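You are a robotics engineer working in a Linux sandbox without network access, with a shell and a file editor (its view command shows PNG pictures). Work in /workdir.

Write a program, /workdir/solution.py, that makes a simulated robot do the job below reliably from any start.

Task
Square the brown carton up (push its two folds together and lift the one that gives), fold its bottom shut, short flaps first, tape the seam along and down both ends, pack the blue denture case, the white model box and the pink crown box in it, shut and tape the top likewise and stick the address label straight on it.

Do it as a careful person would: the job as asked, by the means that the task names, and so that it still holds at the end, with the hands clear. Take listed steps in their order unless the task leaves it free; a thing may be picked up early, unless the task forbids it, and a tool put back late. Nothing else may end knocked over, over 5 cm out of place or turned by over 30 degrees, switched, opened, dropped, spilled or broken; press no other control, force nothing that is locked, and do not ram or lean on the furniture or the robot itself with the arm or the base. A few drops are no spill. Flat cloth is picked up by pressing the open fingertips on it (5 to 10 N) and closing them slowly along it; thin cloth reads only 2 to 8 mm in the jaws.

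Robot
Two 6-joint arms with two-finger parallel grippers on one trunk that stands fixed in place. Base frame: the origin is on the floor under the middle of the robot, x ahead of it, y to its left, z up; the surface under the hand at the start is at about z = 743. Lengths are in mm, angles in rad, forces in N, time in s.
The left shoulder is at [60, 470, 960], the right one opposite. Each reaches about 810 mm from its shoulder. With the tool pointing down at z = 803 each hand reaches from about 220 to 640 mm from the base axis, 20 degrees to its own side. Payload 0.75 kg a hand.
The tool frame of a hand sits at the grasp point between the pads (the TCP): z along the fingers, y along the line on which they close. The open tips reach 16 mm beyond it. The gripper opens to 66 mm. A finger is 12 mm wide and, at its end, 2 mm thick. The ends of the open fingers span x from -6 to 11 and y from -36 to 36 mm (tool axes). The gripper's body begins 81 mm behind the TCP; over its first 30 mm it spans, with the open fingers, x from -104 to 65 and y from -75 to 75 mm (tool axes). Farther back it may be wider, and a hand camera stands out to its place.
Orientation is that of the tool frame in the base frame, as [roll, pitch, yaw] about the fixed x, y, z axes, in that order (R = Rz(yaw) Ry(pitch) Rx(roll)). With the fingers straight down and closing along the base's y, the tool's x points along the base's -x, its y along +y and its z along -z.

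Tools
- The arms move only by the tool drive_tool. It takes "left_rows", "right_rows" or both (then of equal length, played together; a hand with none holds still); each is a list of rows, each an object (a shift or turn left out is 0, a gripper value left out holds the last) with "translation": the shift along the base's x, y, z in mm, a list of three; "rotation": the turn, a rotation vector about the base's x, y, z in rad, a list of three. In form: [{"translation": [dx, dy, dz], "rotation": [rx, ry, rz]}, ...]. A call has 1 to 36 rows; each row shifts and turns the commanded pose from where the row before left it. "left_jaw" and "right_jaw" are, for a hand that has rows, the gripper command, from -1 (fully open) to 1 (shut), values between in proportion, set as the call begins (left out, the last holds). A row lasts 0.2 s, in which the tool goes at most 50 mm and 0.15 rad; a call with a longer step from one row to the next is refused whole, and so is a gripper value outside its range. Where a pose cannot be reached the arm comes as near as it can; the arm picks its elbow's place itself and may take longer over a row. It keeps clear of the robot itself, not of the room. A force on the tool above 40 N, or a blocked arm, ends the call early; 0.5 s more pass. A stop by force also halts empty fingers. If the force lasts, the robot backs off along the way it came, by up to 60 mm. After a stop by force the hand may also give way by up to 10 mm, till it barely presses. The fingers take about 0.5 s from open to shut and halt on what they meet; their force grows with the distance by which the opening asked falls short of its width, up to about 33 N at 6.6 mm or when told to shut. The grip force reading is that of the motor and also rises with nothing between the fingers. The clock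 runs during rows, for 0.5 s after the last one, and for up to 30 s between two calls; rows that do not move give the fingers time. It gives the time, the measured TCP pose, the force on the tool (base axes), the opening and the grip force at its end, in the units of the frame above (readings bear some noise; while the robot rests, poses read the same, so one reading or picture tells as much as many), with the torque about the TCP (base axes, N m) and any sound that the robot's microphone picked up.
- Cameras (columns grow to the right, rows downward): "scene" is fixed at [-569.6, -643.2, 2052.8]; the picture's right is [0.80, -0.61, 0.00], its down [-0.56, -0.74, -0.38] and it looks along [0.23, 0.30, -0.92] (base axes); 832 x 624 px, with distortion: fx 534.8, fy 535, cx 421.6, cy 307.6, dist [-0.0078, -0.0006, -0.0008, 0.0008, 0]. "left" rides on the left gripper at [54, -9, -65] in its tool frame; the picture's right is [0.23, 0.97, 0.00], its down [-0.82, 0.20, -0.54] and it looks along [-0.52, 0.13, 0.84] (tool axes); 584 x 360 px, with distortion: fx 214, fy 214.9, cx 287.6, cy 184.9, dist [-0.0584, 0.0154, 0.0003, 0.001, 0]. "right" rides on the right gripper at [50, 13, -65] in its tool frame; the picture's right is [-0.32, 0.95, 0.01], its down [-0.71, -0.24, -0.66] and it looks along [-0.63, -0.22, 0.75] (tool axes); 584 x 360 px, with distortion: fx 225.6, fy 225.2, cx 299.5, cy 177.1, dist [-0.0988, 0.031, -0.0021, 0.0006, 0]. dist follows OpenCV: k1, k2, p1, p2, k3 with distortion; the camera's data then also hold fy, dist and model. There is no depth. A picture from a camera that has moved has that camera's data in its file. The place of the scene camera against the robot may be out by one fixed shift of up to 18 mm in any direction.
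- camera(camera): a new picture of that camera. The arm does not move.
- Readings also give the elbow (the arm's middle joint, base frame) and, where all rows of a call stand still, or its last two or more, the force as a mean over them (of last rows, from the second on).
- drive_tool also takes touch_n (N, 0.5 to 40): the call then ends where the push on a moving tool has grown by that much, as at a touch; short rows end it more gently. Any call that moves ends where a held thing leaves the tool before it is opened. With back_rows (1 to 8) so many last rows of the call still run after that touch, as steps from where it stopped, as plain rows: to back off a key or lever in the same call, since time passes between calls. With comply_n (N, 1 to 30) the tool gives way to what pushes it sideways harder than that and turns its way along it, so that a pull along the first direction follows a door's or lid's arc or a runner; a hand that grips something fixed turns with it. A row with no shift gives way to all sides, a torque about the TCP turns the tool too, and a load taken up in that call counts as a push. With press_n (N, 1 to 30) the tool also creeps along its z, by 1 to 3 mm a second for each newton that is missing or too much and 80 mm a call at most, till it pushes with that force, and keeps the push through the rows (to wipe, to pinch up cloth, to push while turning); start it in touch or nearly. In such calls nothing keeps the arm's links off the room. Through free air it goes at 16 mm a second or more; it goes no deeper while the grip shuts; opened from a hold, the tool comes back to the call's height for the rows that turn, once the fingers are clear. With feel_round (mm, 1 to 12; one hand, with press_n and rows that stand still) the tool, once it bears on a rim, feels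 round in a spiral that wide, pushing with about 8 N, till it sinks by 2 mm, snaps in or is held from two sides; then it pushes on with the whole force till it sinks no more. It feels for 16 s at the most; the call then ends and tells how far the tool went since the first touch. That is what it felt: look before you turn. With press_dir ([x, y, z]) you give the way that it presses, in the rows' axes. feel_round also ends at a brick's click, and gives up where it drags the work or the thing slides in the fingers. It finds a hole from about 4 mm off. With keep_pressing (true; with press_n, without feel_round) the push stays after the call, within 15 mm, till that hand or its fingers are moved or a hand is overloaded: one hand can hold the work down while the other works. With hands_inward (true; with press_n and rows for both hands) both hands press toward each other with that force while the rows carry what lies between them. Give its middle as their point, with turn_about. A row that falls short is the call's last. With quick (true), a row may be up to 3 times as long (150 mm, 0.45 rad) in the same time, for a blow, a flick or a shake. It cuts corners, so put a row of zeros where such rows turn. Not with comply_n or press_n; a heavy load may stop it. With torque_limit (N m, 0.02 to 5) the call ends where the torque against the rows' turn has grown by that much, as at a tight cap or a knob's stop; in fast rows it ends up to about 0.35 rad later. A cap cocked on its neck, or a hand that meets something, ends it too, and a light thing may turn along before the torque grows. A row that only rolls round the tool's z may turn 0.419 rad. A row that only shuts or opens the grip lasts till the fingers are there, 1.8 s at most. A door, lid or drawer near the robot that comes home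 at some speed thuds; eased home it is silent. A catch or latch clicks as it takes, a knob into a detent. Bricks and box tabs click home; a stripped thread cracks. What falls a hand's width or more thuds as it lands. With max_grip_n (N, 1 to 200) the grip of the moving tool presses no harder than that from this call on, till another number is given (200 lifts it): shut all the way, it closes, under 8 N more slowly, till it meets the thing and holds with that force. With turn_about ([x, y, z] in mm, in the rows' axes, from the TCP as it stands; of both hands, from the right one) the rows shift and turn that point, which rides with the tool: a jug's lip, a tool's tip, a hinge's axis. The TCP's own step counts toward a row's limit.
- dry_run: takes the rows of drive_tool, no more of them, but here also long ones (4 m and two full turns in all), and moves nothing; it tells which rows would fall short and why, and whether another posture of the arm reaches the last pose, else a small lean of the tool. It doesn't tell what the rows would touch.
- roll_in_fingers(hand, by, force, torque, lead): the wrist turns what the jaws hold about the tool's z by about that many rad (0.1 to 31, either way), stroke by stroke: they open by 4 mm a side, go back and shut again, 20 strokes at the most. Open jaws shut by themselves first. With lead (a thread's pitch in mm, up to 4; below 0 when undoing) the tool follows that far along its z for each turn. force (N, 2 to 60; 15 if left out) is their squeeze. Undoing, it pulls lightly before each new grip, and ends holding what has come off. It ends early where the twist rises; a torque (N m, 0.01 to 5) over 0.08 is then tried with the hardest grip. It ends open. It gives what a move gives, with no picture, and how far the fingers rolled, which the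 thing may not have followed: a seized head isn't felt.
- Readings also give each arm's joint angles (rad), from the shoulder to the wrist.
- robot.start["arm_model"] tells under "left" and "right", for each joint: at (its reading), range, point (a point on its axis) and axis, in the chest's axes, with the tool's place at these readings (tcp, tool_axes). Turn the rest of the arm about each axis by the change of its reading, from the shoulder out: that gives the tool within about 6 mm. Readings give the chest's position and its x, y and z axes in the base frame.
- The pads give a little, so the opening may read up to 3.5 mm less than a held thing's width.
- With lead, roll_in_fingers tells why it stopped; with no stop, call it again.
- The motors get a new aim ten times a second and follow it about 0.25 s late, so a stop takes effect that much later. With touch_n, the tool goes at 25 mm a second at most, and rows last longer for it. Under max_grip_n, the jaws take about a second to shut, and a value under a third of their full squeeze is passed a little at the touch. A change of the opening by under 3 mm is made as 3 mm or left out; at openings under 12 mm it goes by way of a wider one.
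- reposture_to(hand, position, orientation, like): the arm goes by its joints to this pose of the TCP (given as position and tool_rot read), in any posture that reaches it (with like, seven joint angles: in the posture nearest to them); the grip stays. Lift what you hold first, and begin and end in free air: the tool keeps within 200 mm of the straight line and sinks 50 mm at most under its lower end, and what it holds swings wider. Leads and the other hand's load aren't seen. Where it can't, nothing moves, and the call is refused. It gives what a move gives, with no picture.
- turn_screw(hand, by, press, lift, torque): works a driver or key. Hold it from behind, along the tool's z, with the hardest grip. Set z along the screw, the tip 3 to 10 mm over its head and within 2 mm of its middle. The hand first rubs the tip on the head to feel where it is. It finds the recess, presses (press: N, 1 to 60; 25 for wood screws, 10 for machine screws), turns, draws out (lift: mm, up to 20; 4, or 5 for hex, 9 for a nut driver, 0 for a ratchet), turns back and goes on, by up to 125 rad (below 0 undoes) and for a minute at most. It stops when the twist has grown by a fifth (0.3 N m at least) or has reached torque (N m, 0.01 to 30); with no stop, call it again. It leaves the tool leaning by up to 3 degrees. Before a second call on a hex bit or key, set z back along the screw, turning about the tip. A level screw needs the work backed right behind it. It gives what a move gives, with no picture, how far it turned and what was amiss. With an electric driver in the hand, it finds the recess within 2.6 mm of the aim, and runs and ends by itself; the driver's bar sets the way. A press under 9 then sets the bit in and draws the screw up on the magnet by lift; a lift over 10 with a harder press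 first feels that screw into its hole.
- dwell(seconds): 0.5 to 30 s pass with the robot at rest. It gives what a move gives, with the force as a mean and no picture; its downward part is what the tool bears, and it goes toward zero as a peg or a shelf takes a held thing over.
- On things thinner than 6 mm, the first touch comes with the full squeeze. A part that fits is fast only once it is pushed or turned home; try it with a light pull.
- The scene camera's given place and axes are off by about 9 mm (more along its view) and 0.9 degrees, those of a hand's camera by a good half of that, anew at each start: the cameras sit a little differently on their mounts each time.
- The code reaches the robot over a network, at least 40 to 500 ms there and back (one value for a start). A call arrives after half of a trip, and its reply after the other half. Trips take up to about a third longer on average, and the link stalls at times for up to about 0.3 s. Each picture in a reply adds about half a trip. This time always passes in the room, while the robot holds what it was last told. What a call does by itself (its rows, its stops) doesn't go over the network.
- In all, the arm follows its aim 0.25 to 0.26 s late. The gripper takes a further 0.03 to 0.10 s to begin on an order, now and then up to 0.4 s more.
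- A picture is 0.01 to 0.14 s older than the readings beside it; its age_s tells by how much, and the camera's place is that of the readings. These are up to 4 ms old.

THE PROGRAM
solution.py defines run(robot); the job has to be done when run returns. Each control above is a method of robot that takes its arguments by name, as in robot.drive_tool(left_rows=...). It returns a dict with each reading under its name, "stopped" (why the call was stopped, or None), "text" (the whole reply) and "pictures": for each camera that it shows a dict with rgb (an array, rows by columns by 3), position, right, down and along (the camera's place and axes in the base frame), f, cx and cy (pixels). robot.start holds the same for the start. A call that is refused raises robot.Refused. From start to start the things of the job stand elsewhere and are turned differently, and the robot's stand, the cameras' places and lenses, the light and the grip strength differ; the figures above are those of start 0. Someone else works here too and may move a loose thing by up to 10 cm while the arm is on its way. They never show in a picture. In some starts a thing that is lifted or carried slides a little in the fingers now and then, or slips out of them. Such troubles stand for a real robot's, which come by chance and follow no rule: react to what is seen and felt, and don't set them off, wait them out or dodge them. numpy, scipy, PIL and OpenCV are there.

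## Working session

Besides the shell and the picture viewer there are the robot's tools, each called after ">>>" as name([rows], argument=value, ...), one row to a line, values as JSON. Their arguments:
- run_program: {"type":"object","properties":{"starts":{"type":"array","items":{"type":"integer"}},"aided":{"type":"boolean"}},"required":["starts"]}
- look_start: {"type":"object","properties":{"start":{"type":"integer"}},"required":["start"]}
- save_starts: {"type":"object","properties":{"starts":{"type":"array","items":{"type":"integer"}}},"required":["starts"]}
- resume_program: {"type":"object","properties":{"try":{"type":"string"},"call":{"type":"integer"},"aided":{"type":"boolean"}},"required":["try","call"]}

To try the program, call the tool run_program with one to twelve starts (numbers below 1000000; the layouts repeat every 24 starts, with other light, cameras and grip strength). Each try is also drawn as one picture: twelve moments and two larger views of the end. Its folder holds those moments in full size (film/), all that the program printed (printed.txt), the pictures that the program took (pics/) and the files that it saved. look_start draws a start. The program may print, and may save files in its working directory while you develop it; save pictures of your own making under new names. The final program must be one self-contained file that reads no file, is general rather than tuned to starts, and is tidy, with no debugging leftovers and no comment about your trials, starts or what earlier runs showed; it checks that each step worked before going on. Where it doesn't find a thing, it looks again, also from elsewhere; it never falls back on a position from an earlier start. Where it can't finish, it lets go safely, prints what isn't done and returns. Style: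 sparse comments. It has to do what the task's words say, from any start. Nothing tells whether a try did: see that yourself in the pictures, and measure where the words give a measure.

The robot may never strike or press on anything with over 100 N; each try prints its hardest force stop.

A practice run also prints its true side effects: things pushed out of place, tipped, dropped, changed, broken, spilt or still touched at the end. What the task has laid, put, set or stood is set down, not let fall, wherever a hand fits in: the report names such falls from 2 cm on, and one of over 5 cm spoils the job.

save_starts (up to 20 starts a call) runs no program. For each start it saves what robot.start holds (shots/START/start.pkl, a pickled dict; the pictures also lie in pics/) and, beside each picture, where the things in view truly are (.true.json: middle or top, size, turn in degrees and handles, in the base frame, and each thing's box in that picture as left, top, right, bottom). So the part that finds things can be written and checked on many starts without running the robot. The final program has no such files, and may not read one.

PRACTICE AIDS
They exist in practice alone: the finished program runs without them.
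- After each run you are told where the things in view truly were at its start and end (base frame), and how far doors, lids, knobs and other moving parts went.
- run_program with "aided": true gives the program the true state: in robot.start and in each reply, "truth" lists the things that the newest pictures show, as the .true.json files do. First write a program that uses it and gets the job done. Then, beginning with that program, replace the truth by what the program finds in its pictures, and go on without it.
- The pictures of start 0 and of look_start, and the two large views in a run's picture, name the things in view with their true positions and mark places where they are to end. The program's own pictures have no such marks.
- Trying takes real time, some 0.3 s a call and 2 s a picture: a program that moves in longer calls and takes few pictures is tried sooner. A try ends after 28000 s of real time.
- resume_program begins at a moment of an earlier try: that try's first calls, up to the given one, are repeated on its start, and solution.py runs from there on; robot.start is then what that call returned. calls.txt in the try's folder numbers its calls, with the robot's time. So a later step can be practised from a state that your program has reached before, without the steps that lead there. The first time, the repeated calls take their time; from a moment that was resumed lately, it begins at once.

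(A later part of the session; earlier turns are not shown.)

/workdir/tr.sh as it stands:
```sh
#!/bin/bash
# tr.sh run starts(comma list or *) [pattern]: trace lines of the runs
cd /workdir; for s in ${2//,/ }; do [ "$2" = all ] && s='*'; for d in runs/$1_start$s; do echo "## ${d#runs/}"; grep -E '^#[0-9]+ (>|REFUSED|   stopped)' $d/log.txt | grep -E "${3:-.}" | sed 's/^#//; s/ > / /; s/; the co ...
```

>>> run_program(starts=[0,2,5,6,7,8,10,11,13,15,17,22], aided=true)

```text
start 0: the program ran to its end; ended at 1320 s after 663 calls; force stops 0; side effects: none; picture: runs/076_start0/film.png
truly, at the start (base frame, mm): brown carton middle [358.0, -178.0, 745.0], turned -73.0 degrees; blue denture case middle [456.0, 15.0, 762.0], turned -166.0 degrees; brown carton inside top [320.0, -190.0, 817.0], turned -73.0 degrees; white model box middle [444.0, 138.0, 767.0], turned 128.0 degrees; pink crown box middle [596.0, -65.0, 756.0], turned -136.0 degrees; address label middle [598.0, 67.0, 819.0], turned -82.0 degrees; brown carton back wall middle [400.0, -312.0, 754.0], turned to 178.0 degrees (shut 90.0, open 0.0); brown carton back top flap middle [477.0, -288.0, 754.0], turned to 0.0 degrees (shut 90.0, open 0.0); brown carton back bottom flap middle [322.0, -336.0, 754.0], turned to 0.0 degrees (shut 90.0, open 0.0); new pink lower denture middle [413.0, 259.0, 753.0], turned -132.0 degrees; brown carton front top flap middle [436.0, -154.0, 745.0], turned to 0.0 degrees (shut 90.0, open 0.0); brown carton left top flap middle [423.0, -126.0, 751.0], turned to 0.0 degrees (shut 90.0, open 0.0); brown carton left wall middle [349.0, -149.0, 751.0], turned to 2.0 degrees (shut 90.0, open 0.0); red tape gun middle [528.0, -452.0, 772.0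], turned 18.0 degrees; brown carton front bottom flap middle [281.0, -202.0, 745.0], turned to 0.0 degrees (shut 90.0, open 0.0); brown carton left bottom flap middle [275.0, -172.0, 751.0], turned to 0.0 degrees (shut 90.0, open 0.0)
truly, at the end (base frame, mm): brown carton middle [301.0, -182.0, 860.0], turned -96.0 degrees; blue denture case middle [456.0, 15.0, 762.0], turned -166.0 degrees; brown carton inside top [372.0, -190.0, 899.0], turned -96.0 degrees; white model box middle [444.0, 138.0, 767.0], turned 128.0 degrees; pink crown box middle [596.0, -65.0, 756.0], turned -136.0 degrees; address label middle [598.0, 67.0, 819.0], turned -82.0 degrees; brown carton right bottom flap middle [366.0, -259.0, 902.0], turned to 89.8 degrees (shut 90.0, open 0.0); brown carton right wall middle [361.0, -295.0, 860.0], turned to 87.2 degrees (shut 90.0, open 0.0); brown carton back bottom flap middle [407.0, -201.0, 905.0], turned to 90.1 degrees (shut 90.0, open 0.0); red tape gun middle [528.0, -456.0, 772.0], turned 18.0 degrees; brown carton front bottom flap middle [336.0, -186.0, 905.0], turned to 90.1 degrees (shut 90.0, open 0.0); brown carton right top flap middle [360.0, -295.0, 782.0], turned to 0.0 degrees (shut 90.0, open 0.0); brown carton left bottom flap middle [378.0, -127.0, 902.0], turned to 89.8 degrees (shut 90.0, open 0.0); brown carton left wall middle [384.0, -92.0, 860.0], turned to 87.2 degrees (shut 90.0, open 0.0); brown carton front top flap middle [301.0, -182.0, 779.0], turned to 0.6 degrees (shut 90.0, open 0.0); black brush wheel middle [372.0, -594.0, 749.0], turned 143.0 degrees
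truly, parts that move: brown carton back wall turns from 90 (shut) to 0 (open) degrees: 178 at the start, 45 to 178 on the way, 92.8 at the end; brown carton back top flap turns from 90 (shut) to 0 (open) degrees: 0 at the start, -1.1 to 2.8 on the way, 1.2 at the end; brown carton back bottom flap turns from 90 (shut) to 0 (open) degrees: 0 at the start, -0.3 to 90.3 on the way, 90.1 at the end; brown carton front top flap turns from 90 (shut) to 0 (open) degrees: 0 at the start, -0.9 to 1.5 on the way, 0.6 at the end; brown carton left top flap turns from 90 (shut) to 0 (open) degrees: 0 at the start, 0 to 0 on the way, -0 at the end; brown carton left wall turns from 90 (shut) to 0 (open) degrees: 2 at the start, 2 to 135 on the way, 87.2 at the end; brown carton front bottom flap turns from 90 (shut) to 0 (open) degrees: 0 at the start, 0 to 90.3 on the way, 90.1 at the end; brown carton left bottom flap turns from 90 (shut) to 0 (open) degrees: 0 at the start, 0 to 104.8 on the way, 89.8 at the end
663 FAILED tape the left arm was held up on its way ['tape:1805', 'bare_spots:1766', 'locate_carton:1256', 'locate:1224', 'look:1217', 'reach:525', 'go:516']

start 2: the program ran to its end; ended at 2241 s after 975 calls; force stops 0; side effects: none; picture: runs/076_start2/film.png
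truly, at the start (base frame, mm): blue denture case middle [333.0, 179.0, 753.0], turned -154.0 degrees; brown carton inside top [355.0, 6.0, 806.0], turned -68.0 degrees; white model box middle [402.0, 317.0, 754.0], turned 158.0 degrees; pink crown box middle [442.0, 241.0, 744.0], turned 8.0 degrees; address label middle [517.0, 247.0, 807.0], turned -84.0 degrees; brass thumb nut middle [447.0, 530.0, 849.0], turned -109.0 degrees; articulator top plate middle [431.0, 588.0, 844.0], turned -109.0 degrees; new pink lower denture middle [398.0, 425.0, 742.0], turned -61.0 degrees; blue upper cast middle [411.0, 596.0, 826.0], turned -109.0 degrees; brass thumb nut middle [479.0, 625.0, 849.0], turned -109.0 degrees; pink upper denture middle [406.0, 597.0, 800.0], turned -109.0 degrees; cracked brown lower denture middle [406.0, 597.0, 782.0], turned -109.0 degrees; articulator frame middle [422.0, 592.0, 793.0], turned -109.0 degrees; label feeder middle [543.0, 250.0, 770.0], turned -84.0 degrees; brown carton left bottom flap middle [309.0, 19.0, 740.0], turned to 0.0 degrees (shut 90.0, open 0.0); brown carton front bottom flap middle [317.0, -10.0, 734.0], turned to 0.0 degrees (shut 90.0, open 0.0)
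truly, at the end (base frame, mm): brown carton middle [444.0, -91.0, 780.0], turned -81.0 degrees; address label middle [394.0, -101.0, 827.0], turned -172.0 degrees; brass thumb nut middle [447.0, 530.0, 849.0], turned -109.0 degrees; articulator top plate middle [431.0, 588.0, 844.0], turned -109.0 degrees; blue upper cast middle [411.0, 596.0, 826.0], turned -109.0 degrees; pink upper denture middle [406.0, 597.0, 800.0], turned -109.0 degrees; brass thumb nut middle [479.0, 625.0, 849.0], turned -109.0 degrees; cracked brown lower denture middle [406.0, 597.0, 782.0], turned -109.0 degrees; white felt cone middle [390.0, -539.0, 756.0], turned 62.0 degrees; blue felt cone middle [401.0, -398.0, 748.0], turned 97.0 degrees; grey felt cone middle [402.0, -598.0, 752.0], turned 86.0 degrees; black brush wheel middle [430.0, -470.0, 738.0], turned 118.0 degrees; articulator frame middle [422.0, 592.0, 793.0], turned -109.0 degrees; yellow mop wheel middle [526.0, -531.0, 738.0], turned 129.0 degrees; brown carton right top flap middle [383.0, -168.0, 821.0], turned to 90.0 degrees (shut 90.0, open 0.0); brown carton right wall middle [389.0, -204.0, 780.0], turned to 89.3 degrees (shut 90.0, open 0.0)
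truly, parts that move: brown carton left bottom flap turns from 90 (shut) to 0 (open) degrees: 0 at the start, 0 to 109.6 on the way, 89.7 at the end; brown carton front bottom flap turns from 90 (shut) to 0 (open) degrees: 0 at the start, 0 to 90.3 on the way, 90 at the end; brown carton left top flap turns from 90 (shut) to 0 (open) degrees: 0 at the start, 0 to 102 on the way, 90 at the end; brown carton left wall turns from 90 (shut) to 0 (open) degrees: 2 at the start, 2 to 135 on the way, 89.3 at the end; brown carton front top flap turns from 90 (shut) to 0 (open) degrees: 0 at the start, -1.3 to 90.3 on the way, 90.3 at the end; brown carton back bottom flap turns from 90 (shut) to 0 (open) degrees: 0 at the start, 0 to 90.4 on the way, 90 at the end; brown carton right bottom flap turns from 90 (shut) to 0 (open) degrees: -0 at the start, -0 to 102.4 on the way, 89.7 at the end; brown carton back wall turns from 90 (shut) to 0 (open) degrees: 178 at the start, 45 to 178 on the way, 90.7 at the end

start 5: the program ran to its end; ended at 550 s after 302 calls; force stops 0; side effects: wj gun is still touched; picture: runs/076_start5/film.png
truly, at the start (base frame, mm): brown carton middle [443.0, -34.0, 748.0], turned -87.0 degrees; blue denture case middle [515.0, 136.0, 766.0], turned -106.0 degrees; brown carton inside top [403.0, -36.0, 819.0], turned -87.0 degrees; white model box middle [394.0, 172.0, 771.0], turned -88.0 degrees; pink crown box middle [593.0, 104.0, 759.0], turned -155.0 degrees; address label middle [688.0, 146.0, 821.0], turned -74.0 degrees; new pink lower denture middle [555.0, 370.0, 756.0], turned -56.0 degrees; brown carton left wall middle [441.0, -4.0, 754.0], turned to 2.0 degrees (shut 90.0, open 0.0); brown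 carton left bottom flap middle [364.0, -8.0, 754.0], turned to 0.0 degrees (shut 90.0, open 0.0); brown carton left top flap middle [519.0, 0.0, 754.0], turned to 0.0 degrees (shut 90.0, open 0.0); brass thumb nut middle [630.0, 479.0, 860.0], turned -104.0 degrees; brown carton front bottom flap middle [362.0, -38.0, 748.0], turned to 0.0 degrees (shut 90.0, open 0.0); brown carton back bottom flap middle [369.0, -178.0, 757.0], turned to 0.0 degrees (shut 90.0, open 0.0); label feeder middle [713.0, 153.0, 783.0], turned -74.0 degrees; brown carton front top flap middle [524.0, -30.0, 748.0], turned to 0.0 degrees (shut 90.0, open 0.0); brown carton right bottom flap middle [374.0, -207.0, 750.0], turned to -0.0 degrees (shut 90.0, open 0.0)
truly, at the end (base frame, mm): brown carton middle [387.0, -153.0, 862.0], turned -69.0 degrees; blue denture case middle [515.0, 136.0, 766.0], turned -106.0 degrees; white model box middle [394.0, 172.0, 771.0], turned -88.0 degrees; pink crown box middle [593.0, 104.0, 759.0], turned -155.0 degrees; address label middle [688.0, 146.0, 821.0], turned -74.0 degrees; red tape gun middle [233.0, -307.0, 1447.0], turned 52.0 degrees
truly, parts that move: brown carton left wall turns from 90 (shut) to 0 (open) degrees: 2 at the start, 2 to 135 on the way, 90 at the end; brown carton left bottom flap turns from 90 (shut) to 0 (open) degrees: 0 at the start, 0 to 106.8 on the way, 86.1 at the end; brown carton left top flap turns from 90 (shut) to 0 (open) degrees: 0 at the start, 0 to 0 on the way, 0 at the end; brown carton front bottom flap turns from 90 (shut) to 0 (open) degrees: 0 at the start, 0 to 90 on the way, 44.5 at the end; brown carton back bottom flap turns from 90 (shut) to 0 (open) degrees: 0 at the start, 0 to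 87.9 on the way, 42.7 at the end; brown carton front top flap turns from 90 (shut) to 0 (open) degrees: 0 at the start, -1.1 to 2.2 on the way, 1.7 at the end; brown carton right bottom flap turns from 90 (shut) to 0 (open) degrees: -0 at the start, -0 to 104 on the way, 86.2 at the end; brown carton back wall turns from 90 (shut) to 0 (open) degrees: 178 at the start, 45 to 178 on the way, 90 at the end
302 FAILED tape the tape does not cover the seam ['tape:1810']

start 6: the program ran to its end; ended at 376 s after 211 calls; force stops 0; side effects: none; picture: runs/076_start6/film.png
truly, at the start (base frame, mm): brown carton middle [317.0, -238.0, 742.0], turned -106.0 degrees; blue denture case middle [317.0, -43.0, 761.0], turned 133.0 degrees; brown carton inside top [279.0, -227.0, 814.0], turned -106.0 degrees; white model box middle [461.0, -47.0, 762.0], turned -129.0 degrees; pink crown box middle [449.0, 49.0, 752.0], turned -76.0 degrees; address label middle [586.0, -42.0, 816.0], turned -101.0 degrees; brown carton back top flap middle [356.0, -395.0, 751.0], turned to 0.0 degrees (shut 90.0, open 0.0); brown carton front top flap middle [395.0, -261.0, 742.0], turned to 0.0 degrees (shut 90.0, open 0.0); brown carton left top flap middle [400.0, -231.0, 748.0], turned to 0.0 degrees (shut 90.0, open 0.0); red tape gun middle [430.0, -560.0, 769.0], turned -1.0 degrees; brown carton back wall middle [278.0, -372.0, 751.0], turned to 178.0 degrees (shut 90.0, open 0.0); brown carton left wall middle [325.0, -209.0, 748.0], turned to 2.0 degrees (shut 90.0, open 0.0); carton leaflet middle [754.0, -383.0, 873.0], turned -99.0 degrees; brown carton back bottom flap middle [200.0, -350.0, 751.0], turned to 0.0 degrees (shut 90.0, open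 0.0); brown carton front bottom flap middle [239.0, -215.0, 742.0], turned to 0.0 degrees (shut 90.0, open 0.0); brown carton left bottom flap middle [251.0, -187.0, 748.0], turned to 0.0 degrees (shut 90.0, open 0.0)
truly, at the end (base frame, mm): blue denture case middle [317.0, -43.0, 761.0], turned 133.0 degrees; brown carton inside top [304.0, -234.0, 814.0], turned -69.0 degrees; white model box middle [461.0, -47.0, 762.0], turned -129.0 degrees; pink crown box middle [449.0, 49.0, 752.0], turned -76.0 degrees; address label middle [586.0, -42.0, 816.0], turned -101.0 degrees; brown carton left wall middle [330.0, -192.0, 748.0], turned to 2.0 degrees (shut 90.0, open 0.0); brown carton left bottom flap middle [258.0, -220.0, 748.0], turned to 0.0 degrees (shut 90.0, open 0.0); brown carton left top flap middle [402.0, -164.0, 748.0], turned to 0.0 degrees (shut 90.0, open 0.0); brown carton back bottom flap middle [316.0, -379.0, 751.0], turned to 0.0 degrees (shut 90.0, open 0.0); brown carton front bottom flap middle [265.0, -249.0, 742.0], turned to 0.0 degrees (shut 90.0, open 0.0); brown carton front top flap middle [417.0, -190.0, 742.0], turned to 0.0 degrees (shut 90.0, open 0.0); brown carton back wall middle [392.0, -350.0, 751.0], turned to 178.0 degrees (shut 90.0, open 0.0); brown carton back top flap middle [467.0, -321.0, 751.0], turned to 0.0 degrees (shut 90.0, open 0.0); blue felt cone middle [242.0, -608.0, 756.0], turned 81.0 degrees; red tape gun middle [430.0, -560.0, 769.0], turned -1.0 degrees; label feeder middle [612.0, -47.0, 778.0], turned -101.0 degrees
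truly, parts that move: brown carton back top flap turns from 90 (shut) to 0 (open) degrees: 0 at the start, 0 to 0 on the way, 0 at the end; brown carton front top flap turns from 90 (shut) to 0 (open) degrees: 0 at the start, 0 to 0 on the way, 0 at the end; brown carton left top flap turns from 90 (shut) to 0 (open) degrees: 0 at the start, 0 to 0 on the way, 0 at the end; brown carton back wall turns from 90 (shut) to 0 (open) degrees: 178 at the start, 178 to 178 on the way, 178 at the end; brown carton left wall turns from 90 (shut) to 0 (open) degrees: 2 at the start, 2 to 2 on the way, 2 at the end; brown carton back bottom flap turns from 90 (shut) to 0 (open) degrees: 0 at the start, 0 to 0 on the way, 0 at the end; brown carton front bottom flap turns from 90 (shut) to 0 (open) degrees: 0 at the start, 0 to 0 on the way, 0 at the end; brown carton left bottom flap turns from 90 (shut) to 0 (open) degrees: 0 at the start, 0 to 0 on the way, 0 at the end
211 FAILED square the folds do not give ['square:1385']

start 7: the program ran to its end; ended at 2102 s after 1022 calls; force stops 0; side effects: none; picture: runs/076_start7/film.png
truly, at the start (base frame, mm): brown carton middle [402.0, -115.0, 735.0], turned -105.0 degrees; blue denture case middle [335.0, 83.0, 753.0], turned 64.0 degrees; brown carton inside top [364.0, -105.0, 806.0], turned -105.0 degrees; white model box middle [427.0, 72.0, 755.0], turned -81.0 degrees; pink crown box middle [499.0, 15.0, 745.0], turned 44.0 degrees; address label middle [605.0, 56.0, 808.0], turned -91.0 degrees; brown carton back bottom flap middle [286.0, -229.0, 743.0], turned to 0.0 degrees (shut 90.0, open 0.0); brown carton front bottom flap middle [324.0, -94.0, 735.0], turned to 0.0 degrees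 (shut 90.0, open 0.0); brown carton back wall middle [365.0, -250.0, 743.0], turned to 178.0 degrees (shut 90.0, open 0.0); brown carton left bottom flap middle [335.0, -66.0, 741.0], turned to 0.0 degrees (shut 90.0, open 0.0); brown carton left wall middle [410.0, -86.0, 741.0], turned to 2.0 degrees (shut 90.0, open 0.0); brown carton back top flap middle [443.0, -272.0, 743.0], turned to 0.0 degrees (shut 90.0, open 0.0); brown carton front top flap middle [480.0, -137.0, 735.0], turned to 0.0 degrees (shut 90.0, open 0.0); brown carton left top flap middle [485.0, -107.0, 741.0], turned to 0.0 degrees (shut 90.0, open 0.0); red tape gun middle [354.0, -439.0, 762.0], turned -27.0 degrees; blue felt cone middle [219.0, -461.0, 749.0], turned 78.0 degrees
truly, at the end (base frame, mm): brown carton middle [447.0, -114.0, 780.0], turned -88.0 degrees; address label middle [395.0, -119.0, 828.0], turned -179.0 degrees; red tape gun middle [354.0, -438.0, 762.0], turned -27.0 degrees; blue felt cone middle [219.0, -461.0, 749.0], turned 78.0 degrees; black brush wheel middle [292.0, -543.0, 739.0], turned 94.0 degrees; white felt cone middle [206.0, -588.0, 757.0], turned 57.0 degrees; yellow mop wheel middle [265.0, -627.0, 739.0], turned 76.0 degrees; grey felt cone middle [161.0, -619.0, 753.0], turned 84.0 degrees; brass thumb nut middle [606.0, 359.0, 857.0], turned -157.0 degrees; white felt wheel middle [478.0, -611.0, 739.0], turned 71.0 degrees; brown carton right top flap middle [377.0, -183.0, 822.0], turned to 90.0 degrees (shut 90.0, open 0.0); brown carton right wall middle [378.0, -219.0, 780.0], turned to 89.3 degrees (shut 90.0, open 0.0); blue upper cast middle [633.0, 433.0, 833.0], turned -157.0 degrees; articulator top plate middle [642.0, 412.0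, 852.0], turned -157.0 degrees; pink upper denture middle [631.0, 439.0, 805.0], turned -157.0 degrees; orange towel middle [262.0, -776.0, 753.0], its own corners [[243.0, -697.0, 775.0], [160.0, -776.0, 747.0], [363.0, -898.0, 761.0], [400.0, -755.0, 740.0]], 38% lying open
truly, parts that move: brown carton back bottom flap turns from 90 (shut) to 0 (open) degrees: 0 at the start, -1.6 to 90.3 on the way, 90 at the end; brown carton front bottom flap turns from 90 (shut) to 0 (open) degrees: 0 at the start, -1 to 90.3 on the way, 90 at the end; brown carton back wall turns from 90 (shut) to 0 (open) degrees: 178 at the start, 45 to 178 on the way, 90.7 at the end; brown carton left bottom flap turns from 90 (shut) to 0 (open) degrees: 0 at the start, 0 to 115.9 on the way, 89.7 at the end; brown carton left wall turns from 90 (shut) to 0 (open) degrees: 2 at the start, 2 to 135 on the way, 89.3 at the end; brown carton back top flap turns from 90 (shut) to 0 (open) degrees: 0 at the start, -1.6 to 90.4 on the way, 90.3 at the end; brown carton front top flap turns from 90 (shut) to 0 (open) degrees: 0 at the start, -1.1 to 90.3 on the way, 90.3 at the end; brown carton left top flap turns from 90 (shut) to 0 (open) degrees: 0 at the start, 0 to 103.3 on the way, 90 at the end

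start 8: the program ran to its end; ended at 1147 s after 500 calls; force stops 0; side effects: none; picture: runs/076_start8/film.png
truly, at the start (base frame, mm): brown carton middle [405.0, -24.0, 736.0], turned -99.0 degrees; blue denture case middle [485.0, 178.0, 755.0], turned 63.0 degrees; brown carton inside top [366.0, -18.0, 808.0], turned -99.0 degrees; white model box middle [387.0, 190.0, 758.0], turned 83.0 degrees; pink crown box middle [571.0, -89.0, 747.0], turned -140.0 degrees; address label middle [641.0, 130.0, 810.0], turned -93.0 degrees; brown carton back bottom flap middle [303.0, -149.0, 745.0], turned to 0.0 degrees (shut 90.0, open 0.0); brown carton back wall middle [383.0, -162.0, 745.0], turned to 178.0 degrees (shut 90.0, open 0.0); brown carton right bottom flap middle [302.0, -180.0, 739.0], turned to -0.0 degrees (shut 90.0, open 0.0); brown carton front bottom flap middle [324.0, -11.0, 736.0], turned to 0.0 degrees (shut 90.0, open 0.0); brown carton left bottom flap middle [333.0, 18.0, 743.0], turned to 0.0 degrees (shut 90.0, open 0.0); brown carton left wall middle [409.0, 6.0, 743.0], turned to 2.0 degrees (shut 90.0, open 0.0); brown carton back top flap middle [464.0, -174.0, 745.0], turned to 0.0 degrees (shut 90.0, open 0.0); brown carton front top flap middle [485.0, -36.0, 736.0], turned to 0.0 degrees (shut 90.0, open 0.0); brown carton left top flap middle [486.0, -6.0, 743.0], turned to 0.0 degrees (shut 90.0, open 0.0); new pink lower denture middle [558.0, 366.0, 744.0], turned -153.0 degrees
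truly, at the end (base frame, mm): brown carton middle [324.0, -115.0, 880.0], turned -73.0 degrees; blue denture case middle [485.0, 178.0, 755.0], turned 63.0 degrees; white model box middle [387.0, 190.0, 758.0], turned 83.0 degrees; pink crown box middle [571.0, -89.0, 747.0], turned -140.0 degrees; address label middle [641.0, 130.0, 810.0], turned -93.0 degrees; brown carton front top flap middle [246.0, -139.0, 880.0], turned to 0.4 degrees (shut 90.0, open 0.0); brown carton left wall middle [295.0, -18.0, 808.0], turned to 89.8 degrees (shut 90.0, open 0.0); brown carton left top flap middle [221.0, -40.0, 808.0], turned to 0.2 degrees (shut 90.0, open 0.0); brown carton right top flap middle [279.0, -235.0, 808.0], turned to -0.0 degrees (shut 90.0, open 0.0); brown carton front bottom flap middle [367.0, -103.0, 844.0], turned to 90.3 degrees (shut 90.0, open 0.0); brown carton right wall middle [353.0, -213.0, 808.0], turned to 89.8 degrees (shut 90.0, open 0.0); brown carton right bottom flap middle [383.0, -167.0, 808.0], turned to 89.9 degrees (shut 90.0, open 0.0); brown carton back top flap middle [246.0, -139.0, 737.0], turned to 1.0 degrees (shut 90.0, open 0.0); brown carton back wall middle [324.0, -116.0, 736.0], turned to 90.2 degrees (shut 90.0, open 0.0); red tape gun middle [410.0, -347.0, 763.0], turned 20.0 degrees; white felt cone middle [254.0, -483.0, 759.0], turned 63.0 degrees
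truly, parts that move: brown carton back bottom flap turns from 90 (shut) to 0 (open) degrees: 0 at the start, 0 to 90.3 on the way, 90.3 at the end; brown carton back wall turns from 90 (shut) to 0 (open) degrees: 178 at the start, 45 to 178 on the way, 90.2 at the end; brown carton right bottom flap turns from 90 (shut) to 0 (open) degrees: -0 at the start, -0 to 103.2 on the way, 89.9 at the end; brown carton front bottom flap turns from 90 (shut) to 0 (open) degrees: 0 at the start, -0.1 to 90.3 on the way, 90.3 at the end; brown carton left bottom flap turns from 90 (shut) to 0 (open) degrees: 0 at the start, 0 to 115.2 on the way, 89.9 at the end; brown carton left wall turns from 90 (shut) to 0 (open) degrees: 2 at the start, 2 to 135 on the way, 89.8 at the end; brown carton back top flap turns from 90 (shut) to 0 (open) degrees: 0 at the start, -1.4 to 2 on the way, 1 at the end; brown carton front top flap turns from 90 (shut) to 0 (open) degrees: 0 at the start, -0.6 to 2.8 on the way, 0.4 at the end
500 FAILED stand_upright the carton does not turn over ['stand_upright:2194', 'turn:2173']

start 10: the program ran to its end; ended at 637 s after 328 calls; force stops 0; side effects: none; picture: runs/076_start10/film.png
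truly, at the start (base frame, mm): brown carton middle [435.0, 3.0, 732.0], turned -58.0 degrees; blue denture case middle [470.0, 315.0, 748.0], turned 81.0 degrees; brown carton inside top [401.0, -18.0, 804.0], turned -58.0 degrees; white model box middle [346.0, 183.0, 752.0], turned 146.0 degrees; pink crown box middle [483.0, 221.0, 742.0], turned 80.0 degrees; address label middle [595.0, 197.0, 805.0], turned -59.0 degrees; brass thumb nut middle [484.0, 576.0, 852.0], turned -63.0 degrees; new pink lower denture middle [409.0, 446.0, 740.0], turned -110.0 degrees; articulator top plate middle [429.0, 607.0, 848.0], turned -63.0 degrees; blue upper cast middle [409.0, 597.0, 828.0], turned -63.0 degrees; pink upper denture middle [404.0, 594.0, 801.0], turned -63.0 degrees; brown carton left bottom flap middle [353.0, -12.0, 738.0], turned to 0.0 degrees (shut 90.0, open 0.0); brown carton front bottom flap middle [366.0, -40.0, 732.0], turned to 0.0 degrees (shut 90.0, open 0.0); cracked brown lower denture middle [404.0, 594.0, 782.0], turned -63.0 degrees; label feeder middle [618.0, 211.0, 768.0], turned -59.0 degrees; brass thumb nut middle [436.0, 669.0, 852.0], turned -63.0 degrees
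truly, at the end (base frame, mm): brown carton middle [394.0, -75.0, 732.0], turned -69.0 degrees; blue denture case middle [470.0, 315.0, 748.0], turned 81.0 degrees; white model box middle [346.0, 183.0, 752.0], turned 146.0 degrees; pink crown box middle [483.0, 221.0, 742.0], turned 80.0 degrees; address label middle [595.0, 197.0, 805.0], turned -59.0 degrees; brown carton back bottom flap middle [332.0, -139.0, 870.0], turned to 0.1 degrees (shut 90.0, open 0.0); brown carton back wall middle [408.0, -110.0, 870.0], turned to 105.7 degrees (shut 90.0, open 0.0); brown carton right bottom flap middle [366.0, -215.0, 801.0], turned to 0.7 degrees (shut 90.0, open 0.0); brown carton left wall middle [364.0, 3.0, 802.0], turned to 74.3 degrees (shut 90.0, open 0.0); brown carton back top flap middle [484.0, -80.0, 870.0], turned to -0.0 degrees (shut 90.0, open 0.0); brown carton left bottom flap middle [292.0, -26.0, 802.0], turned to 0.0 degrees (shut 90.0, open 0.0); brown carton left top flap middle [436.0, 30.0, 802.0], turned to 0.8 degrees (shut 90.0, open 0.0); brown carton right wall middle [438.0, -187.0, 801.0], turned to 74.3 degrees (shut 90.0, open 0.0); brown carton right top flap middle [510.0, -159.0, 801.0], turned to 0.1 degrees (shut 90.0, open 0.0); brown carton front bottom flap middle [319.0, -104.0, 732.0], turned to 0.2 degrees (shut 90.0, open 0.0); brown carton front top flap middle [470.0, -45.0, 733.0], turned to 1.2 degrees (shut 90.0, open 0.0)
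truly, parts that move: brown carton left bottom flap turns from 90 (shut) to 0 (open) degrees: 0 at the start, 0 to 0 on the way, 0 at the end; brown carton front bottom flap turns from 90 (shut) to 0 (open) degrees: 0 at the start, 0 to 0.2 on the way, 0.2 at the end; brown carton left wall turns from 90 (shut) to 0 (open) degrees: 2 at the start, 2 to 135 on the way, 74.3 at the end; brown carton left top flap turns from 90 (shut) to 0 (open) degrees: 0 at the start, -0.4 to 1.3 on the way, 0.8 at the end; brown carton front top flap turns from 90 (shut) to 0 (open) degrees: 0 at the start, 0 to 8.8 on the way, 1.2 at the end; brown carton back bottom flap turns from 90 (shut) to 0 (open) degrees: 0 at the start, 0 to 0.1 on the way, 0.1 at the end; brown carton back wall turns from 90 (shut) to 0 (open) degrees: 178 at the start, 45 to 178 on the way, 105.7 at the end; brown carton back top flap turns from 90 (shut) to 0 (open) degrees: 0 at the start, -0.1 to 0 on the way, -0 at the end
328 FAILED stand_on_top the carton does not turn over ['stand_on_top:2176', 'turn:2173']

start 11: the program ran to its end; ended at 459 s after 204 calls; force stops 0; side effects: none; picture: runs/076_start11/film.png
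truly, at the start (base frame, mm): brown carton middle [361.0, -178.0, 747.0], turned -36.0 degrees; blue denture case middle [324.0, 50.0, 764.0], turned -115.0 degrees; brown carton inside top [338.0, -210.0, 819.0], turned -36.0 degrees; white model box middle [457.0, -37.0, 766.0], turned -96.0 degrees; pink crown box middle [394.0, 22.0, 757.0], turned -102.0 degrees; address label middle [596.0, -44.0, 820.0], turned -100.0 degrees; brown carton left bottom flap middle [291.0, -223.0, 753.0], turned to 0.0 degrees (shut 90.0, open 0.0); brown carton front bottom flap middle [313.0, -244.0, 747.0], turned to 0.0 degrees (shut 90.0, open 0.0); brown carton left wall middle [337.0, -161.0, 753.0], turned to 2.0 degrees (shut 90.0, open 0.0); brown carton back bottom flap middle [426.0, -326.0, 756.0], turned to 0.0 degrees (shut 90.0, open 0.0); brown carton back wall middle [474.0, -260.0, 756.0], turned to 178.0 degrees (shut 90.0, open 0.0); brown carton right bottom flap middle [453.0, -341.0, 749.0], turned to -0.0 degrees (shut 90.0, open 0.0); brown carton left top flap middle [382.0, -98.0, 753.0], turned to 0.0 degrees (shut 90.0, open 0.0); brown carton front top flap middle [409.0, -112.0, 747.0], turned to 0.0 degrees (shut 90.0, open 0.0); brown carton back top flap middle [522.0, -195.0, 756.0], turned to 0.0 degrees (shut 90.0, open 0.0); new pink lower denture middle [456.0, 187.0, 755.0], turned -84.0 degrees
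truly, at the end (base frame, mm): brown carton middle [390.0, -267.0, 747.0], turned -63.0 degrees; blue denture case middle [324.0, 50.0, 764.0], turned -115.0 degrees; white model box middle [457.0, -37.0, 766.0], turned -96.0 degrees; pink crown box middle [394.0, 22.0, 757.0], turned -102.0 degrees; address label middle [596.0, -44.0, 820.0], turned -100.0 degrees; brown carton back bottom flap middle [327.0, -321.0, 889.0], turned to 0.0 degrees (shut 90.0, open 0.0); brown carton left wall middle [348.0, -185.0, 818.0], turned to 82.0 degrees (shut 90.0, open 0.0); brown carton back wall middle [399.0, -284.0, 889.0], turned to 98.0 degrees (shut 90.0, open 0.0); brown carton left top flap middle [417.0, -149.0, 818.0], turned to 0.0 degrees (shut 90.0, open 0.0); brown carton left bottom flap middle [279.0, -220.0, 818.0], turned to 0.0 degrees (shut 90.0, open 0.0); brown carton back top flap middle [471.0, -246.0, 889.0], turned to 0.0 degrees (shut 90.0, open 0.0); brown carton right bottom flap middle [372.0, -401.0, 818.0], turned to -0.0 degrees (shut 90.0, open 0.0); brown carton right wall middle [441.0, -366.0, 818.0], turned to 82.0 degrees (shut 90.0, open 0.0); brown carton front bottom flap middle [318.0, -304.0, 747.0], turned to 0.1 degrees (shut 90.0, open 0.0); brown carton front top flap middle [462.0, -229.0, 747.0], turned to 0.0 degrees (shut 90.0, open 0.0); brown carton right top flap middle [510.0, -330.0, 818.0], turned to -0.0 degrees (shut 90.0, open 0.0)
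truly, parts that move: brown carton left bottom flap turns from 90 (shut) to 0 (open) degrees: 0 at the start, 0 to 0 on the way, 0 at the end; brown carton front bottom flap turns from 90 (shut) to 0 (open) degrees: 0 at the start, 0 to 0.1 on the way, 0.1 at the end; brown carton left wall turns from 90 (shut) to 0 (open) degrees: 2 at the start, 2 to 135 on the way, 82 at the end; brown carton back bottom flap turns from 90 (shut) to 0 (open) degrees: 0 at the start, 0 to 0 on the way, 0 at the end; brown carton back wall turns from 90 (shut) to 0 (open) degrees: 178 at the start, 45 to 178 on the way, 98 at the end; brown carton right bottom flap turns from 90 (shut) to 0 (open) degrees: -0 at the start, -0 to -0 on the way, -0 at the end; brown carton left top flap turns from 90 (shut) to 0 (open) degrees: 0 at the start, 0 to 0 on the way, 0 at the end; brown carton front top flap turns from 90 (shut) to 0 (open) degrees: 0 at the start, 0 to 0 on the way, 0 at the end
204 FAILED stand_on_top the carton does not turn over ['stand_on_top:2176', 'turn:2173']

start 13: the program ran to its end; ended at 2509 s after 1220 calls; force stops 0; side effects: none; picture: runs/076_start13/film.png
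truly, at the start (base frame, mm): brown carton middle [396.0, -99.0, 744.0], turned -95.0 degrees; blue denture case middle [324.0, 156.0, 762.0], turned -49.0 degrees; brown carton inside top [356.0, -96.0, 816.0], turned -95.0 degrees; white model box middle [588.0, -5.0, 764.0], turned 161.0 degrees; pink crown box middle [394.0, 100.0, 754.0], turned 79.0 degrees; address label middle [599.0, 110.0, 818.0], turned -95.0 degrees; brown carton left bottom flap middle [321.0, -63.0, 751.0], turned to 0.0 degrees (shut 90.0, open 0.0); brown carton front bottom flap middle [315.0, -93.0, 744.0], turned to 0.0 degrees (shut 90.0, open 0.0); brown carton back bottom flap middle [303.0, -232.0, 753.0], turned to 0.0 degrees (shut 90.0, open 0.0); brown carton left wall middle [398.0, -69.0, 751.0], turned to 2.0 degrees (shut 90.0, open 0.0); brown carton back wall middle [385.0, -239.0, 753.0], turned to 178.0 degrees (shut 90.0, open 0.0); brown carton left top flap middle [476.0, -75.0, 751.0], turned to 0.0 degrees (shut 90.0, open 0.0); brown carton front top flap middle [477.0, -106.0, 744.0], turned to 0.0 degrees (shut 90.0, open 0.0); brown carton back top flap middle [466.0, -245.0, 753.0], turned to 0.0 degrees (shut 90.0, open 0.0); new pink lower denture middle [464.0, 309.0, 753.0], turned -82.0 degrees; label feeder middle [625.0, 108.0, 780.0], turned -95.0 degrees
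truly, at the end (base frame, mm): brown carton middle [425.0, -97.0, 790.0], turned -87.0 degrees; address label middle [376.0, -101.0, 837.0], turned -178.0 degrees; blue felt cone middle [257.0, -499.0, 758.0], turned 60.0 degrees; blue upper cast middle [510.0, 475.0, 840.0], turned -89.0 degrees; red tape gun middle [405.0, -447.0, 771.0], turned -21.0 degrees; black brush wheel middle [328.0, -527.0, 748.0], turned 72.0 degrees; white felt cone middle [292.0, -601.0, 766.0], turned 142.0 degrees; pink upper denture middle [504.0, 475.0, 813.0], turned -88.0 degrees; articulator top plate middle [533.0, 476.0, 858.0], turned -88.0 degrees; brass thumb nut middle [565.0, 528.0, 863.0], turned -88.0 degrees; grey felt cone middle [245.0, -613.0, 762.0], turned 97.0 degrees; cracked brown lower denture middle [504.0, 475.0, 793.0], turned -88.0 degrees; brass thumb nut middle [568.0, 425.0, 863.0], turned -88.0 degrees; yellow mop wheel middle [344.0, -619.0, 748.0], turned 97.0 degrees; articulator frame middle [522.0, 475.0, 805.0], turned -88.0 degrees; brown carton right top flap middle [356.0, -167.0, 832.0], turned to 90.0 degrees (shut 90.0, open 0.0)
truly, parts that move: brown carton left bottom flap turns from 90 (shut) to 0 (open) degrees: 0 at the start, 0 to 107.5 on the way, 89.7 at the end; brown carton front bottom flap turns from 90 (shut) to 0 (open) degrees: 0 at the start, 0 to 90.3 on the way, 90 at the end; brown carton back bottom flap turns from 90 (shut) to 0 (open) degrees: 0 at the start, 0 to 90.3 on the way, 90 at the end; brown carton left wall turns from 90 (shut) to 0 (open) degrees: 2 at the start, 2 to 135 on the way, 89.3 at the end; brown carton back wall turns from 90 (shut) to 0 (open) degrees: 178 at the start, 45 to 178 on the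 way, 90.7 at the end; brown carton left top flap turns from 90 (shut) to 0 (open) degrees: 0 at the start, -0.1 to 101.6 on the way, 89.9 at the end; brown carton front top flap turns from 90 (shut) to 0 (open) degrees: 0 at the start, -0.5 to 90.4 on the way, 90.3 at the end; brown carton back top flap turns from 90 (shut) to 0 (open) degrees: 0 at the start, -1.3 to 90.3 on the way, 90.3 at the end

start 15: the program ran to its end; ended at 1723 s after 881 calls; force stops 0; side effects: none; picture: runs/076_start15/film.png
truly, at the start (base frame, mm): brown carton middle [373.0, 12.0, 732.0], turned -69.0 degrees; blue denture case middle [344.0, 216.0, 749.0], turned -64.0 degrees; brown carton inside top [336.0, -3.0, 804.0], turned -69.0 degrees; white model box middle [245.0, 269.0, 753.0], turned 13.0 degrees; pink crown box middle [466.0, 278.0, 743.0], turned -89.0 degrees; address label middle [588.0, 301.0, 805.0], turned -80.0 degrees; brass thumb nut middle [425.0, 577.0, 843.0], turned -84.0 degrees; new pink lower denture middle [378.0, 449.0, 740.0], turned -129.0 degrees; articulator top plate middle [388.0, 621.0, 839.0], turned -84.0 degrees; blue upper cast middle [367.0, 619.0, 821.0], turned -84.0 degrees; pink upper denture middle [362.0, 618.0, 796.0], turned -84.0 degrees; cracked brown lower denture middle [362.0, 618.0, 778.0], turned -84.0 degrees; brown carton left bottom flap middle [290.0, 12.0, 738.0], turned to 0.0 degrees (shut 90.0, open 0.0); brown carton left wall middle [362.0, 40.0, 738.0], turned to 2.0 degrees (shut 90.0, open 0.0); brown carton front bottom flap middle [297.0, -18.0, 732.0], turned to 0.0 degrees (shut 90.0, open 0.0); brass thumb nut middle [414.0, 673.0, 843.0], turned -84.0 degrees
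truly, at the end (base frame, mm): brown carton middle [444.0, -88.0, 778.0], turned -89.0 degrees; address label middle [396.0, -91.0, 825.0], turned -179.0 degrees; brass thumb nut middle [425.0, 577.0, 843.0], turned -84.0 degrees; articulator top plate middle [388.0, 621.0, 839.0], turned -84.0 degrees; blue upper cast middle [367.0, 619.0, 821.0], turned -84.0 degrees; pink upper denture middle [362.0, 618.0, 796.0], turned -84.0 degrees; white felt cone middle [371.0, -464.0, 755.0], turned 141.0 degrees; cracked brown lower denture middle [362.0, 618.0, 778.0], turned -84.0 degrees; new pink lower denture middle [378.0, 449.0, 740.0], turned -129.0 degrees; grey felt cone middle [404.0, -566.0, 751.0], turned 118.0 degrees; blue felt cone middle [429.0, -423.0, 747.0], turned 143.0 degrees; articulator frame middle [378.0, 620.0, 789.0], turned -84.0 degrees; black brush wheel middle [486.0, -413.0, 736.0], turned 98.0 degrees; yellow mop wheel middle [524.0, -491.0, 736.0], turned 98.0 degrees; brown carton right top flap middle [374.0, -156.0, 819.0], turned to 90.0 degrees (shut 90.0, open 0.0); brown carton right wall middle [374.0, -191.0, 778.0], turned to 89.5 degrees (shut 90.0, open 0.0)
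truly, parts that move: brown carton left bottom flap turns from 90 (shut) to 0 (open) degrees: 0 at the start, 0 to 114.4 on the way, 89.7 at the end; brown carton left wall turns from 90 (shut) to 0 (open) degrees: 2 at the start, 2 to 135 on the way, 89.5 at the end; brown carton front bottom flap turns from 90 (shut) to 0 (open) degrees: 0 at the start, -0.5 to 90.3 on the way, 90 at the end; brown carton left top flap turns from 90 (shut) to 0 (open) degrees: 0 at the start, 0 to 104.4 on the way, 90 at the end; brown carton front top flap turns from 90 (shut) to 0 (open) degrees: 0 at the start, -0.2 to 90.4 on the way, 90.3 at the end; brown carton back bottom flap turns from 90 (shut) to 0 (open) degrees: 0 at the start, 0 to 90.3 on the way, 90 at the end; brown carton right bottom flap turns from 90 (shut) to 0 (open) degrees: -0 at the start, -0 to 91.6 on the way, 89.7 at the end; brown carton back wall turns from 90 (shut) to 0 (open) degrees: 178 at the start, 45 to 178 on the way, 90.5 at the end

start 17: the program ran to its end; ended at 2270 s after 1097 calls; force stops 0; side effects: none; picture: runs/076_start17/film.png
truly, at the start (base frame, mm): brown carton middle [456.0, -133.0, 736.0], turned -96.0 degrees; blue denture case middle [456.0, 142.0, 754.0], turned 13.0 degrees; brown carton inside top [417.0, -129.0, 807.0], turned -96.0 degrees; white model box middle [323.0, 106.0, 757.0], turned 2.0 degrees; pink crown box middle [459.0, 41.0, 746.0], turned -126.0 degrees; address label middle [571.0, 59.0, 809.0], turned -74.0 degrees; brown carton back wall middle [441.0, -272.0, 744.0], turned to 178.0 degrees (shut 90.0, open 0.0); brown carton back top flap middle [522.0, -281.0, 744.0], turned to 0.0 degrees (shut 90.0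, open 0.0); brown carton back bottom flap middle [360.0, -263.0, 744.0], turned to 0.0 degrees (shut 90.0, open 0.0); red tape gun middle [481.0, -434.0, 763.0], turned -36.0 degrees; brown carton front top flap middle [537.0, -141.0, 736.0], turned to 0.0 degrees (shut 90.0, open 0.0); brown carton left wall middle [459.0, -103.0, 742.0], turned to 2.0 degrees (shut 90.0, open 0.0); brown carton front bottom flap middle [375.0, -124.0, 736.0], turned to 0.0 degrees (shut 90.0, open 0.0); brown carton left top flap middle [536.0, -111.0, 742.0], turned to 0.0 degrees (shut 90.0, open 0.0); brown carton left bottom flap middle [382.0, -95.0, 742.0], turned to 0.0 degrees (shut 90.0, open 0.0); black brush wheel middle [388.0, -531.0, 740.0], turned 125.0 degrees
truly, at the end (base frame, mm): brown carton middle [437.0, -139.0, 781.0], turned -90.0 degrees; address label middle [387.0, -143.0, 829.0], turned 179.0 degrees; brass thumb nut middle [507.0, 527.0, 849.0], turned -46.0 degrees; blue upper cast middle [502.0, 454.0, 827.0], turned -46.0 degrees; blue felt cone middle [322.0, -563.0, 751.0], turned 78.0 degrees; articulator top plate middle [518.0, 469.0, 845.0], turned -46.0 degrees; white felt cone middle [280.0, -608.0, 758.0], turned 126.0 degrees; pink upper denture middle [498.0, 450.0, 801.0], turned -46.0 degrees; black brush wheel middle [388.0, -531.0, 740.0], turned 125.0 degrees; cracked brown lower denture middle [498.0, 450.0, 783.0], turned -46.0 degrees; brass thumb nut middle [576.0, 456.0, 849.0], turned -46.0 degrees; grey felt cone middle [291.0, -665.0, 754.0], turned 53.0 degrees; red tape gun middle [483.0, -435.0, 763.0], turned -36.0 degrees; brown carton right top flap middle [365.0, -206.0, 823.0], turned to 90.0 degrees (shut 90.0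, open 0.0); brown carton right wall middle [365.0, -241.0, 781.0], turned to 89.4 degrees (shut 90.0, open 0.0); articulator frame middle [510.0, 462.0, 794.0], turned -46.0 degrees
truly, parts that move: brown carton back wall turns from 90 (shut) to 0 (open) degrees: 178 at the start, 45 to 178 on the way, 90.6 at the end; brown carton back top flap turns from 90 (shut) to 0 (open) degrees: 0 at the start, -0.9 to 90.3 on the way, 90.3 at the end; brown carton back bottom flap turns from 90 (shut) to 0 (open) degrees: 0 at the start, -1.5 to 90.3 on the way, 90 at the end; brown carton front top flap turns from 90 (shut) to 0 (open) degrees: 0 at the start, -0.2 to 90.3 on the way, 90.3 at the end; brown carton left wall turns from 90 (shut) to 0 (open) degrees: 2 at the start, 2 to 135 on the way, 89.4 at the end; brown carton front bottom flap turns from 90 (shut) to 0 (open) degrees: 0 at the start, -0.5 to 90.3 on the way, 90 at the end; brown carton left top flap turns from 90 (shut) to 0 (open) degrees: 0 at the start, 0 to 108.8 on the way, 90 at the end; brown carton left bottom flap turns from 90 (shut) to 0 (open) degrees: 0 at the start, 0 to 113.1 on the way, 89.7 at the end

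start 22: the program ran to its end; ended at 1870 s after 930 calls; force stops 0; side effects: none; picture: runs/076_start22/film.png
truly, at the start (base frame, mm): brown carton middle [425.0, 26.0, 732.0], turned -72.0 degrees; blue denture case middle [333.0, 254.0, 749.0], turned -98.0 degrees; brown carton inside top [387.0, 14.0, 804.0], turned -72.0 degrees; white model box middle [421.0, 238.0, 752.0], turned 172.0 degrees; pink crown box middle [562.0, 271.0, 742.0], turned 80.0 degrees; address label middle [691.0, 229.0, 805.0], turned -100.0 degrees; new pink lower denture middle [504.0, 436.0, 741.0], turned -91.0 degrees; brown carton left bottom flap middle [342.0, 31.0, 738.0], turned to 0.0 degrees (shut 90.0, open 0.0); brown carton front bottom flap middle [347.0, 1.0, 732.0], turned to 0.0 degrees (shut 90.0, open 0.0); brass thumb nut middle [565.0, 537.0, 856.0], turned -107.0 degrees; brown carton left wall middle [415.0, 55.0, 738.0], turned to 2.0 degrees (shut 90.0, open 0.0); brown carton back bottom flap middle [391.0, -132.0, 741.0], turned to 0.0 degrees (shut 90.0, open 0.0); articulator top plate middle [546.0, 599.0, 851.0], turned -107.0 degrees; blue upper cast middle [524.0, 606.0, 832.0], turned -107.0 degrees; brown carton back wall middle [468.0, -107.0, 741.0], turned to 178.0 degrees (shut 90.0, open 0.0); pink upper denture middle [518.0, 607.0, 804.0], turned -107.0 degrees
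truly, at the end (base frame, mm): brown carton middle [430.0, -90.0, 777.0], turned -89.0 degrees; address label middle [378.0, -95.0, 825.0], turned 179.0 degrees; white felt cone middle [310.0, -473.0, 754.0], turned 83.0 degrees; grey felt cone middle [298.0, -526.0, 750.0], turned 135.0 degrees; blue felt cone middle [341.0, -405.0, 746.0], turned 101.0 degrees; brass thumb nut middle [565.0, 537.0, 856.0], turned -107.0 degrees; blue upper cast middle [524.0, 606.0, 832.0], turned -107.0 degrees; yellow mop wheel middle [423.0, -495.0, 736.0], turned 62.0 degrees; black brush wheel middle [415.0, -424.0, 736.0], turned 88.0 degrees; articulator top plate middle [546.0, 599.0, 851.0], turned -107.0 degrees; pink upper denture middle [518.0, 607.0, 804.0], turned -107.0 degrees; cracked brown lower denture middle [518.0, 607.0, 783.0], turned -107.0 degrees; new pink lower denture middle [504.0, 436.0, 741.0], turned -91.0 degrees; orange towel middle [435.0, -654.0, 752.0], its own corners [[363.0, -613.0, 754.0], [308.0, -687.0, 775.0], [537.0, -741.0, 771.0], [579.0, -569.0, 776.0]], 37% lying open; brass thumb nut middle [596.0, 640.0, 856.0], turned -107.0 degrees; red tape gun middle [433.0, -295.0, 759.0], turned 15.0 degrees
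truly, parts that move: brown carton left bottom flap turns from 90 (shut) to 0 (open) degrees: 0 at the start, 0 to 113.9 on the way, 89.7 at the end; brown carton front bottom flap turns from 90 (shut) to 0 (open) degrees: 0 at the start, 0 to 90.3 on the way, 90 at the end; brown carton left wall turns from 90 (shut) to 0 (open) degrees: 2 at the start, 2 to 135 on the way, 89.3 at the end; brown carton back bottom flap turns from 90 (shut) to 0 (open) degrees: 0 at the start, -0.6 to 90.3 on the way, 90 at the end; brown carton back wall turns from 90 (shut) to 0 (open) degrees: 178 at the start, 45 to 178 on the way, 90.7 at the end; brown carton left top flap turns from 90 (shut) to 0 (open) degrees: 0 at the start, 0 to 106.3 on the way, 90 at the end; brown carton front top flap turns from 90 (shut) to 0 (open) degrees: 0 at the start, -1.1 to 90.3 on the way, 90.3 at the end; brown carton back top flap turns from 90 (shut) to 0 (open) degrees: 0 at the start, -1.6 to 90.3 on the way, 90.3 at the end
```

```bash
cd /workdir; ./tr.sh 076 10,11 | cut -c1-130; ./tr.sh 076 8 | tail -12
```

```text
## 076_start10
118 == survey cpu 38
123 c 478 -61 732 -59 88 0 0 0 0 0.68 C=[435, 3, 732] y-58 t0 lw=2
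135 c 444 -91 732 -69 88 0 0 0 0 0.79 C=[411, -21, 732] y-68 t0 lw=2
147 c 436 -92 732 -73 88 0 0 0 0 0.75 C=[408, -21, 732] y-72 t0 lw=2
159 c 426 -93 732 -79 88 0 0 0 0 0.83 C=[406, -20, 732] y-78 t0 lw=2
192 c 438 -135 732 -80 9 0 0 0 0 0.63 C=[430, -120, 732] y-78 t0 lw=80
192 == square cpu 43
192 turn to [ 400. -100.] -82 11
223 c 400 -100 732 -68 19 0 0 0 0 0.51 C=[386, -73, 732] y-67 t0 lw=69
228 c 400 -100 731 -70 19 0 0 0 0 0.57 C=[386, -73, 732] y-67 t0 lw=69
236 unfold failed 85 -12.5
244 c 401 -92 732 -70 9 0 0 0 0 0.61 C=[391, -77, 732] y-68 t0 lw=80
244 turn to [ 400. -100.] -82 11
276 c 404 -98 732 -72 17 0 0 0 0 0.59 C=[392, -73, 732] y-70 t0 lw=71
281 c 405 -97 732 -71 18 0 0 0 0 0.58 C=[392, -73, 732] y-70 t0 lw=71
289 unfold failed 85 -9.3
297 c 403 -93 732 -73 9 0 0 0 0 0.57 C=[395, -77, 732] y-72 t0 lw=80
297 turn to [ 400. -100.] -82 11
328 c 406 -97 732 -70 15 0 0 0 0 0.54 C=[394, -75, 732] y-69 t0 lw=74
328 FAILED stand_on_top the carton does not turn over ['stand_on_top:2176', 'turn:2173']
## 076_start11
118 == survey cpu 35
123 c 417 -220 747 -36 88 0 0 0 0 0.71 C=[361, -178, 747] y-36 t0 lw=2
135 c 374 -229 747 -63 88 0 0 0 0 0.69 lw=2
168 c 394 -277 746 -63 8 0 0 0 0 0.56 lw=82
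168 == square cpu 37
168 turn to [ 320. -180.] -82 -105
168 trouble the work is out of reach of the right arm ['<lambda>', 'clamp', 'reach']
180 c 394 -277 746 -63 8 0 0 0 0 0.63 C=[390, -267, 747] y-63 t0 lw=82
180 turn to [ 320. -180.] -82 -105
180 trouble the work is out of reach of the right arm ['<lambda>', 'clamp', 'reach']
192 c 394 -277 746 -63 8 0 0 0 0 0.60 C=[390, -267, 747] y-63 t0 lw=82
192 turn to [ 320. -180.] -82 -105
192 trouble the work is out of reach of the right arm ['<lambda>', 'clamp', 'reach']
204 c 394 -277 746 -63 8 0 0 0 0 0.61 C=[390, -267, 747] y-63 t0 lw=82
204 FAILED stand_on_top the carton does not turn over ['stand_on_top:2176', 'turn:2173']
431 c 318 -115 734 -74 -0 0 0 0 0 0.52 C=[324, -115, 880] y-73 t180 fb=90 kb=90 lb=89 lw=89 rb=89
431 == lay_on_side cpu 72
431 turn to [380.   0.] -94 -15
438 trouble out of reach ['<lambda>', 'clamp', 'move']
454 c 318 -115 735 -73 0 0 0 0 0 0.59 C=[324, -115, 880] y-73 t180 fb=90 kb=90 lb=89 lw=89 rb=89
454 turn to [380.   0.] -94 -17
461 trouble out of reach ['<lambda>', 'clamp', 'move']
477 c 318 -115 735 -74 0 0 0 0 0 0.59 C=[324, -115, 880] y-73 t180 fb=90 kb=90 lb=89 lw=89 rb=89
477 turn to [380.   0.] -94 -16
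484 trouble out of reach ['<lambda>', 'clamp', 'move']
500 c 318 -115 735 -74 0 0 0 0 0 0.59 C=[324, -115, 880] y-73 t180 fb=90 kb=90 lb=89 lw=89 rb=89
500 FAILED stand_upright the carton does not turn over ['stand_upright:2194', 'turn:2173']
```

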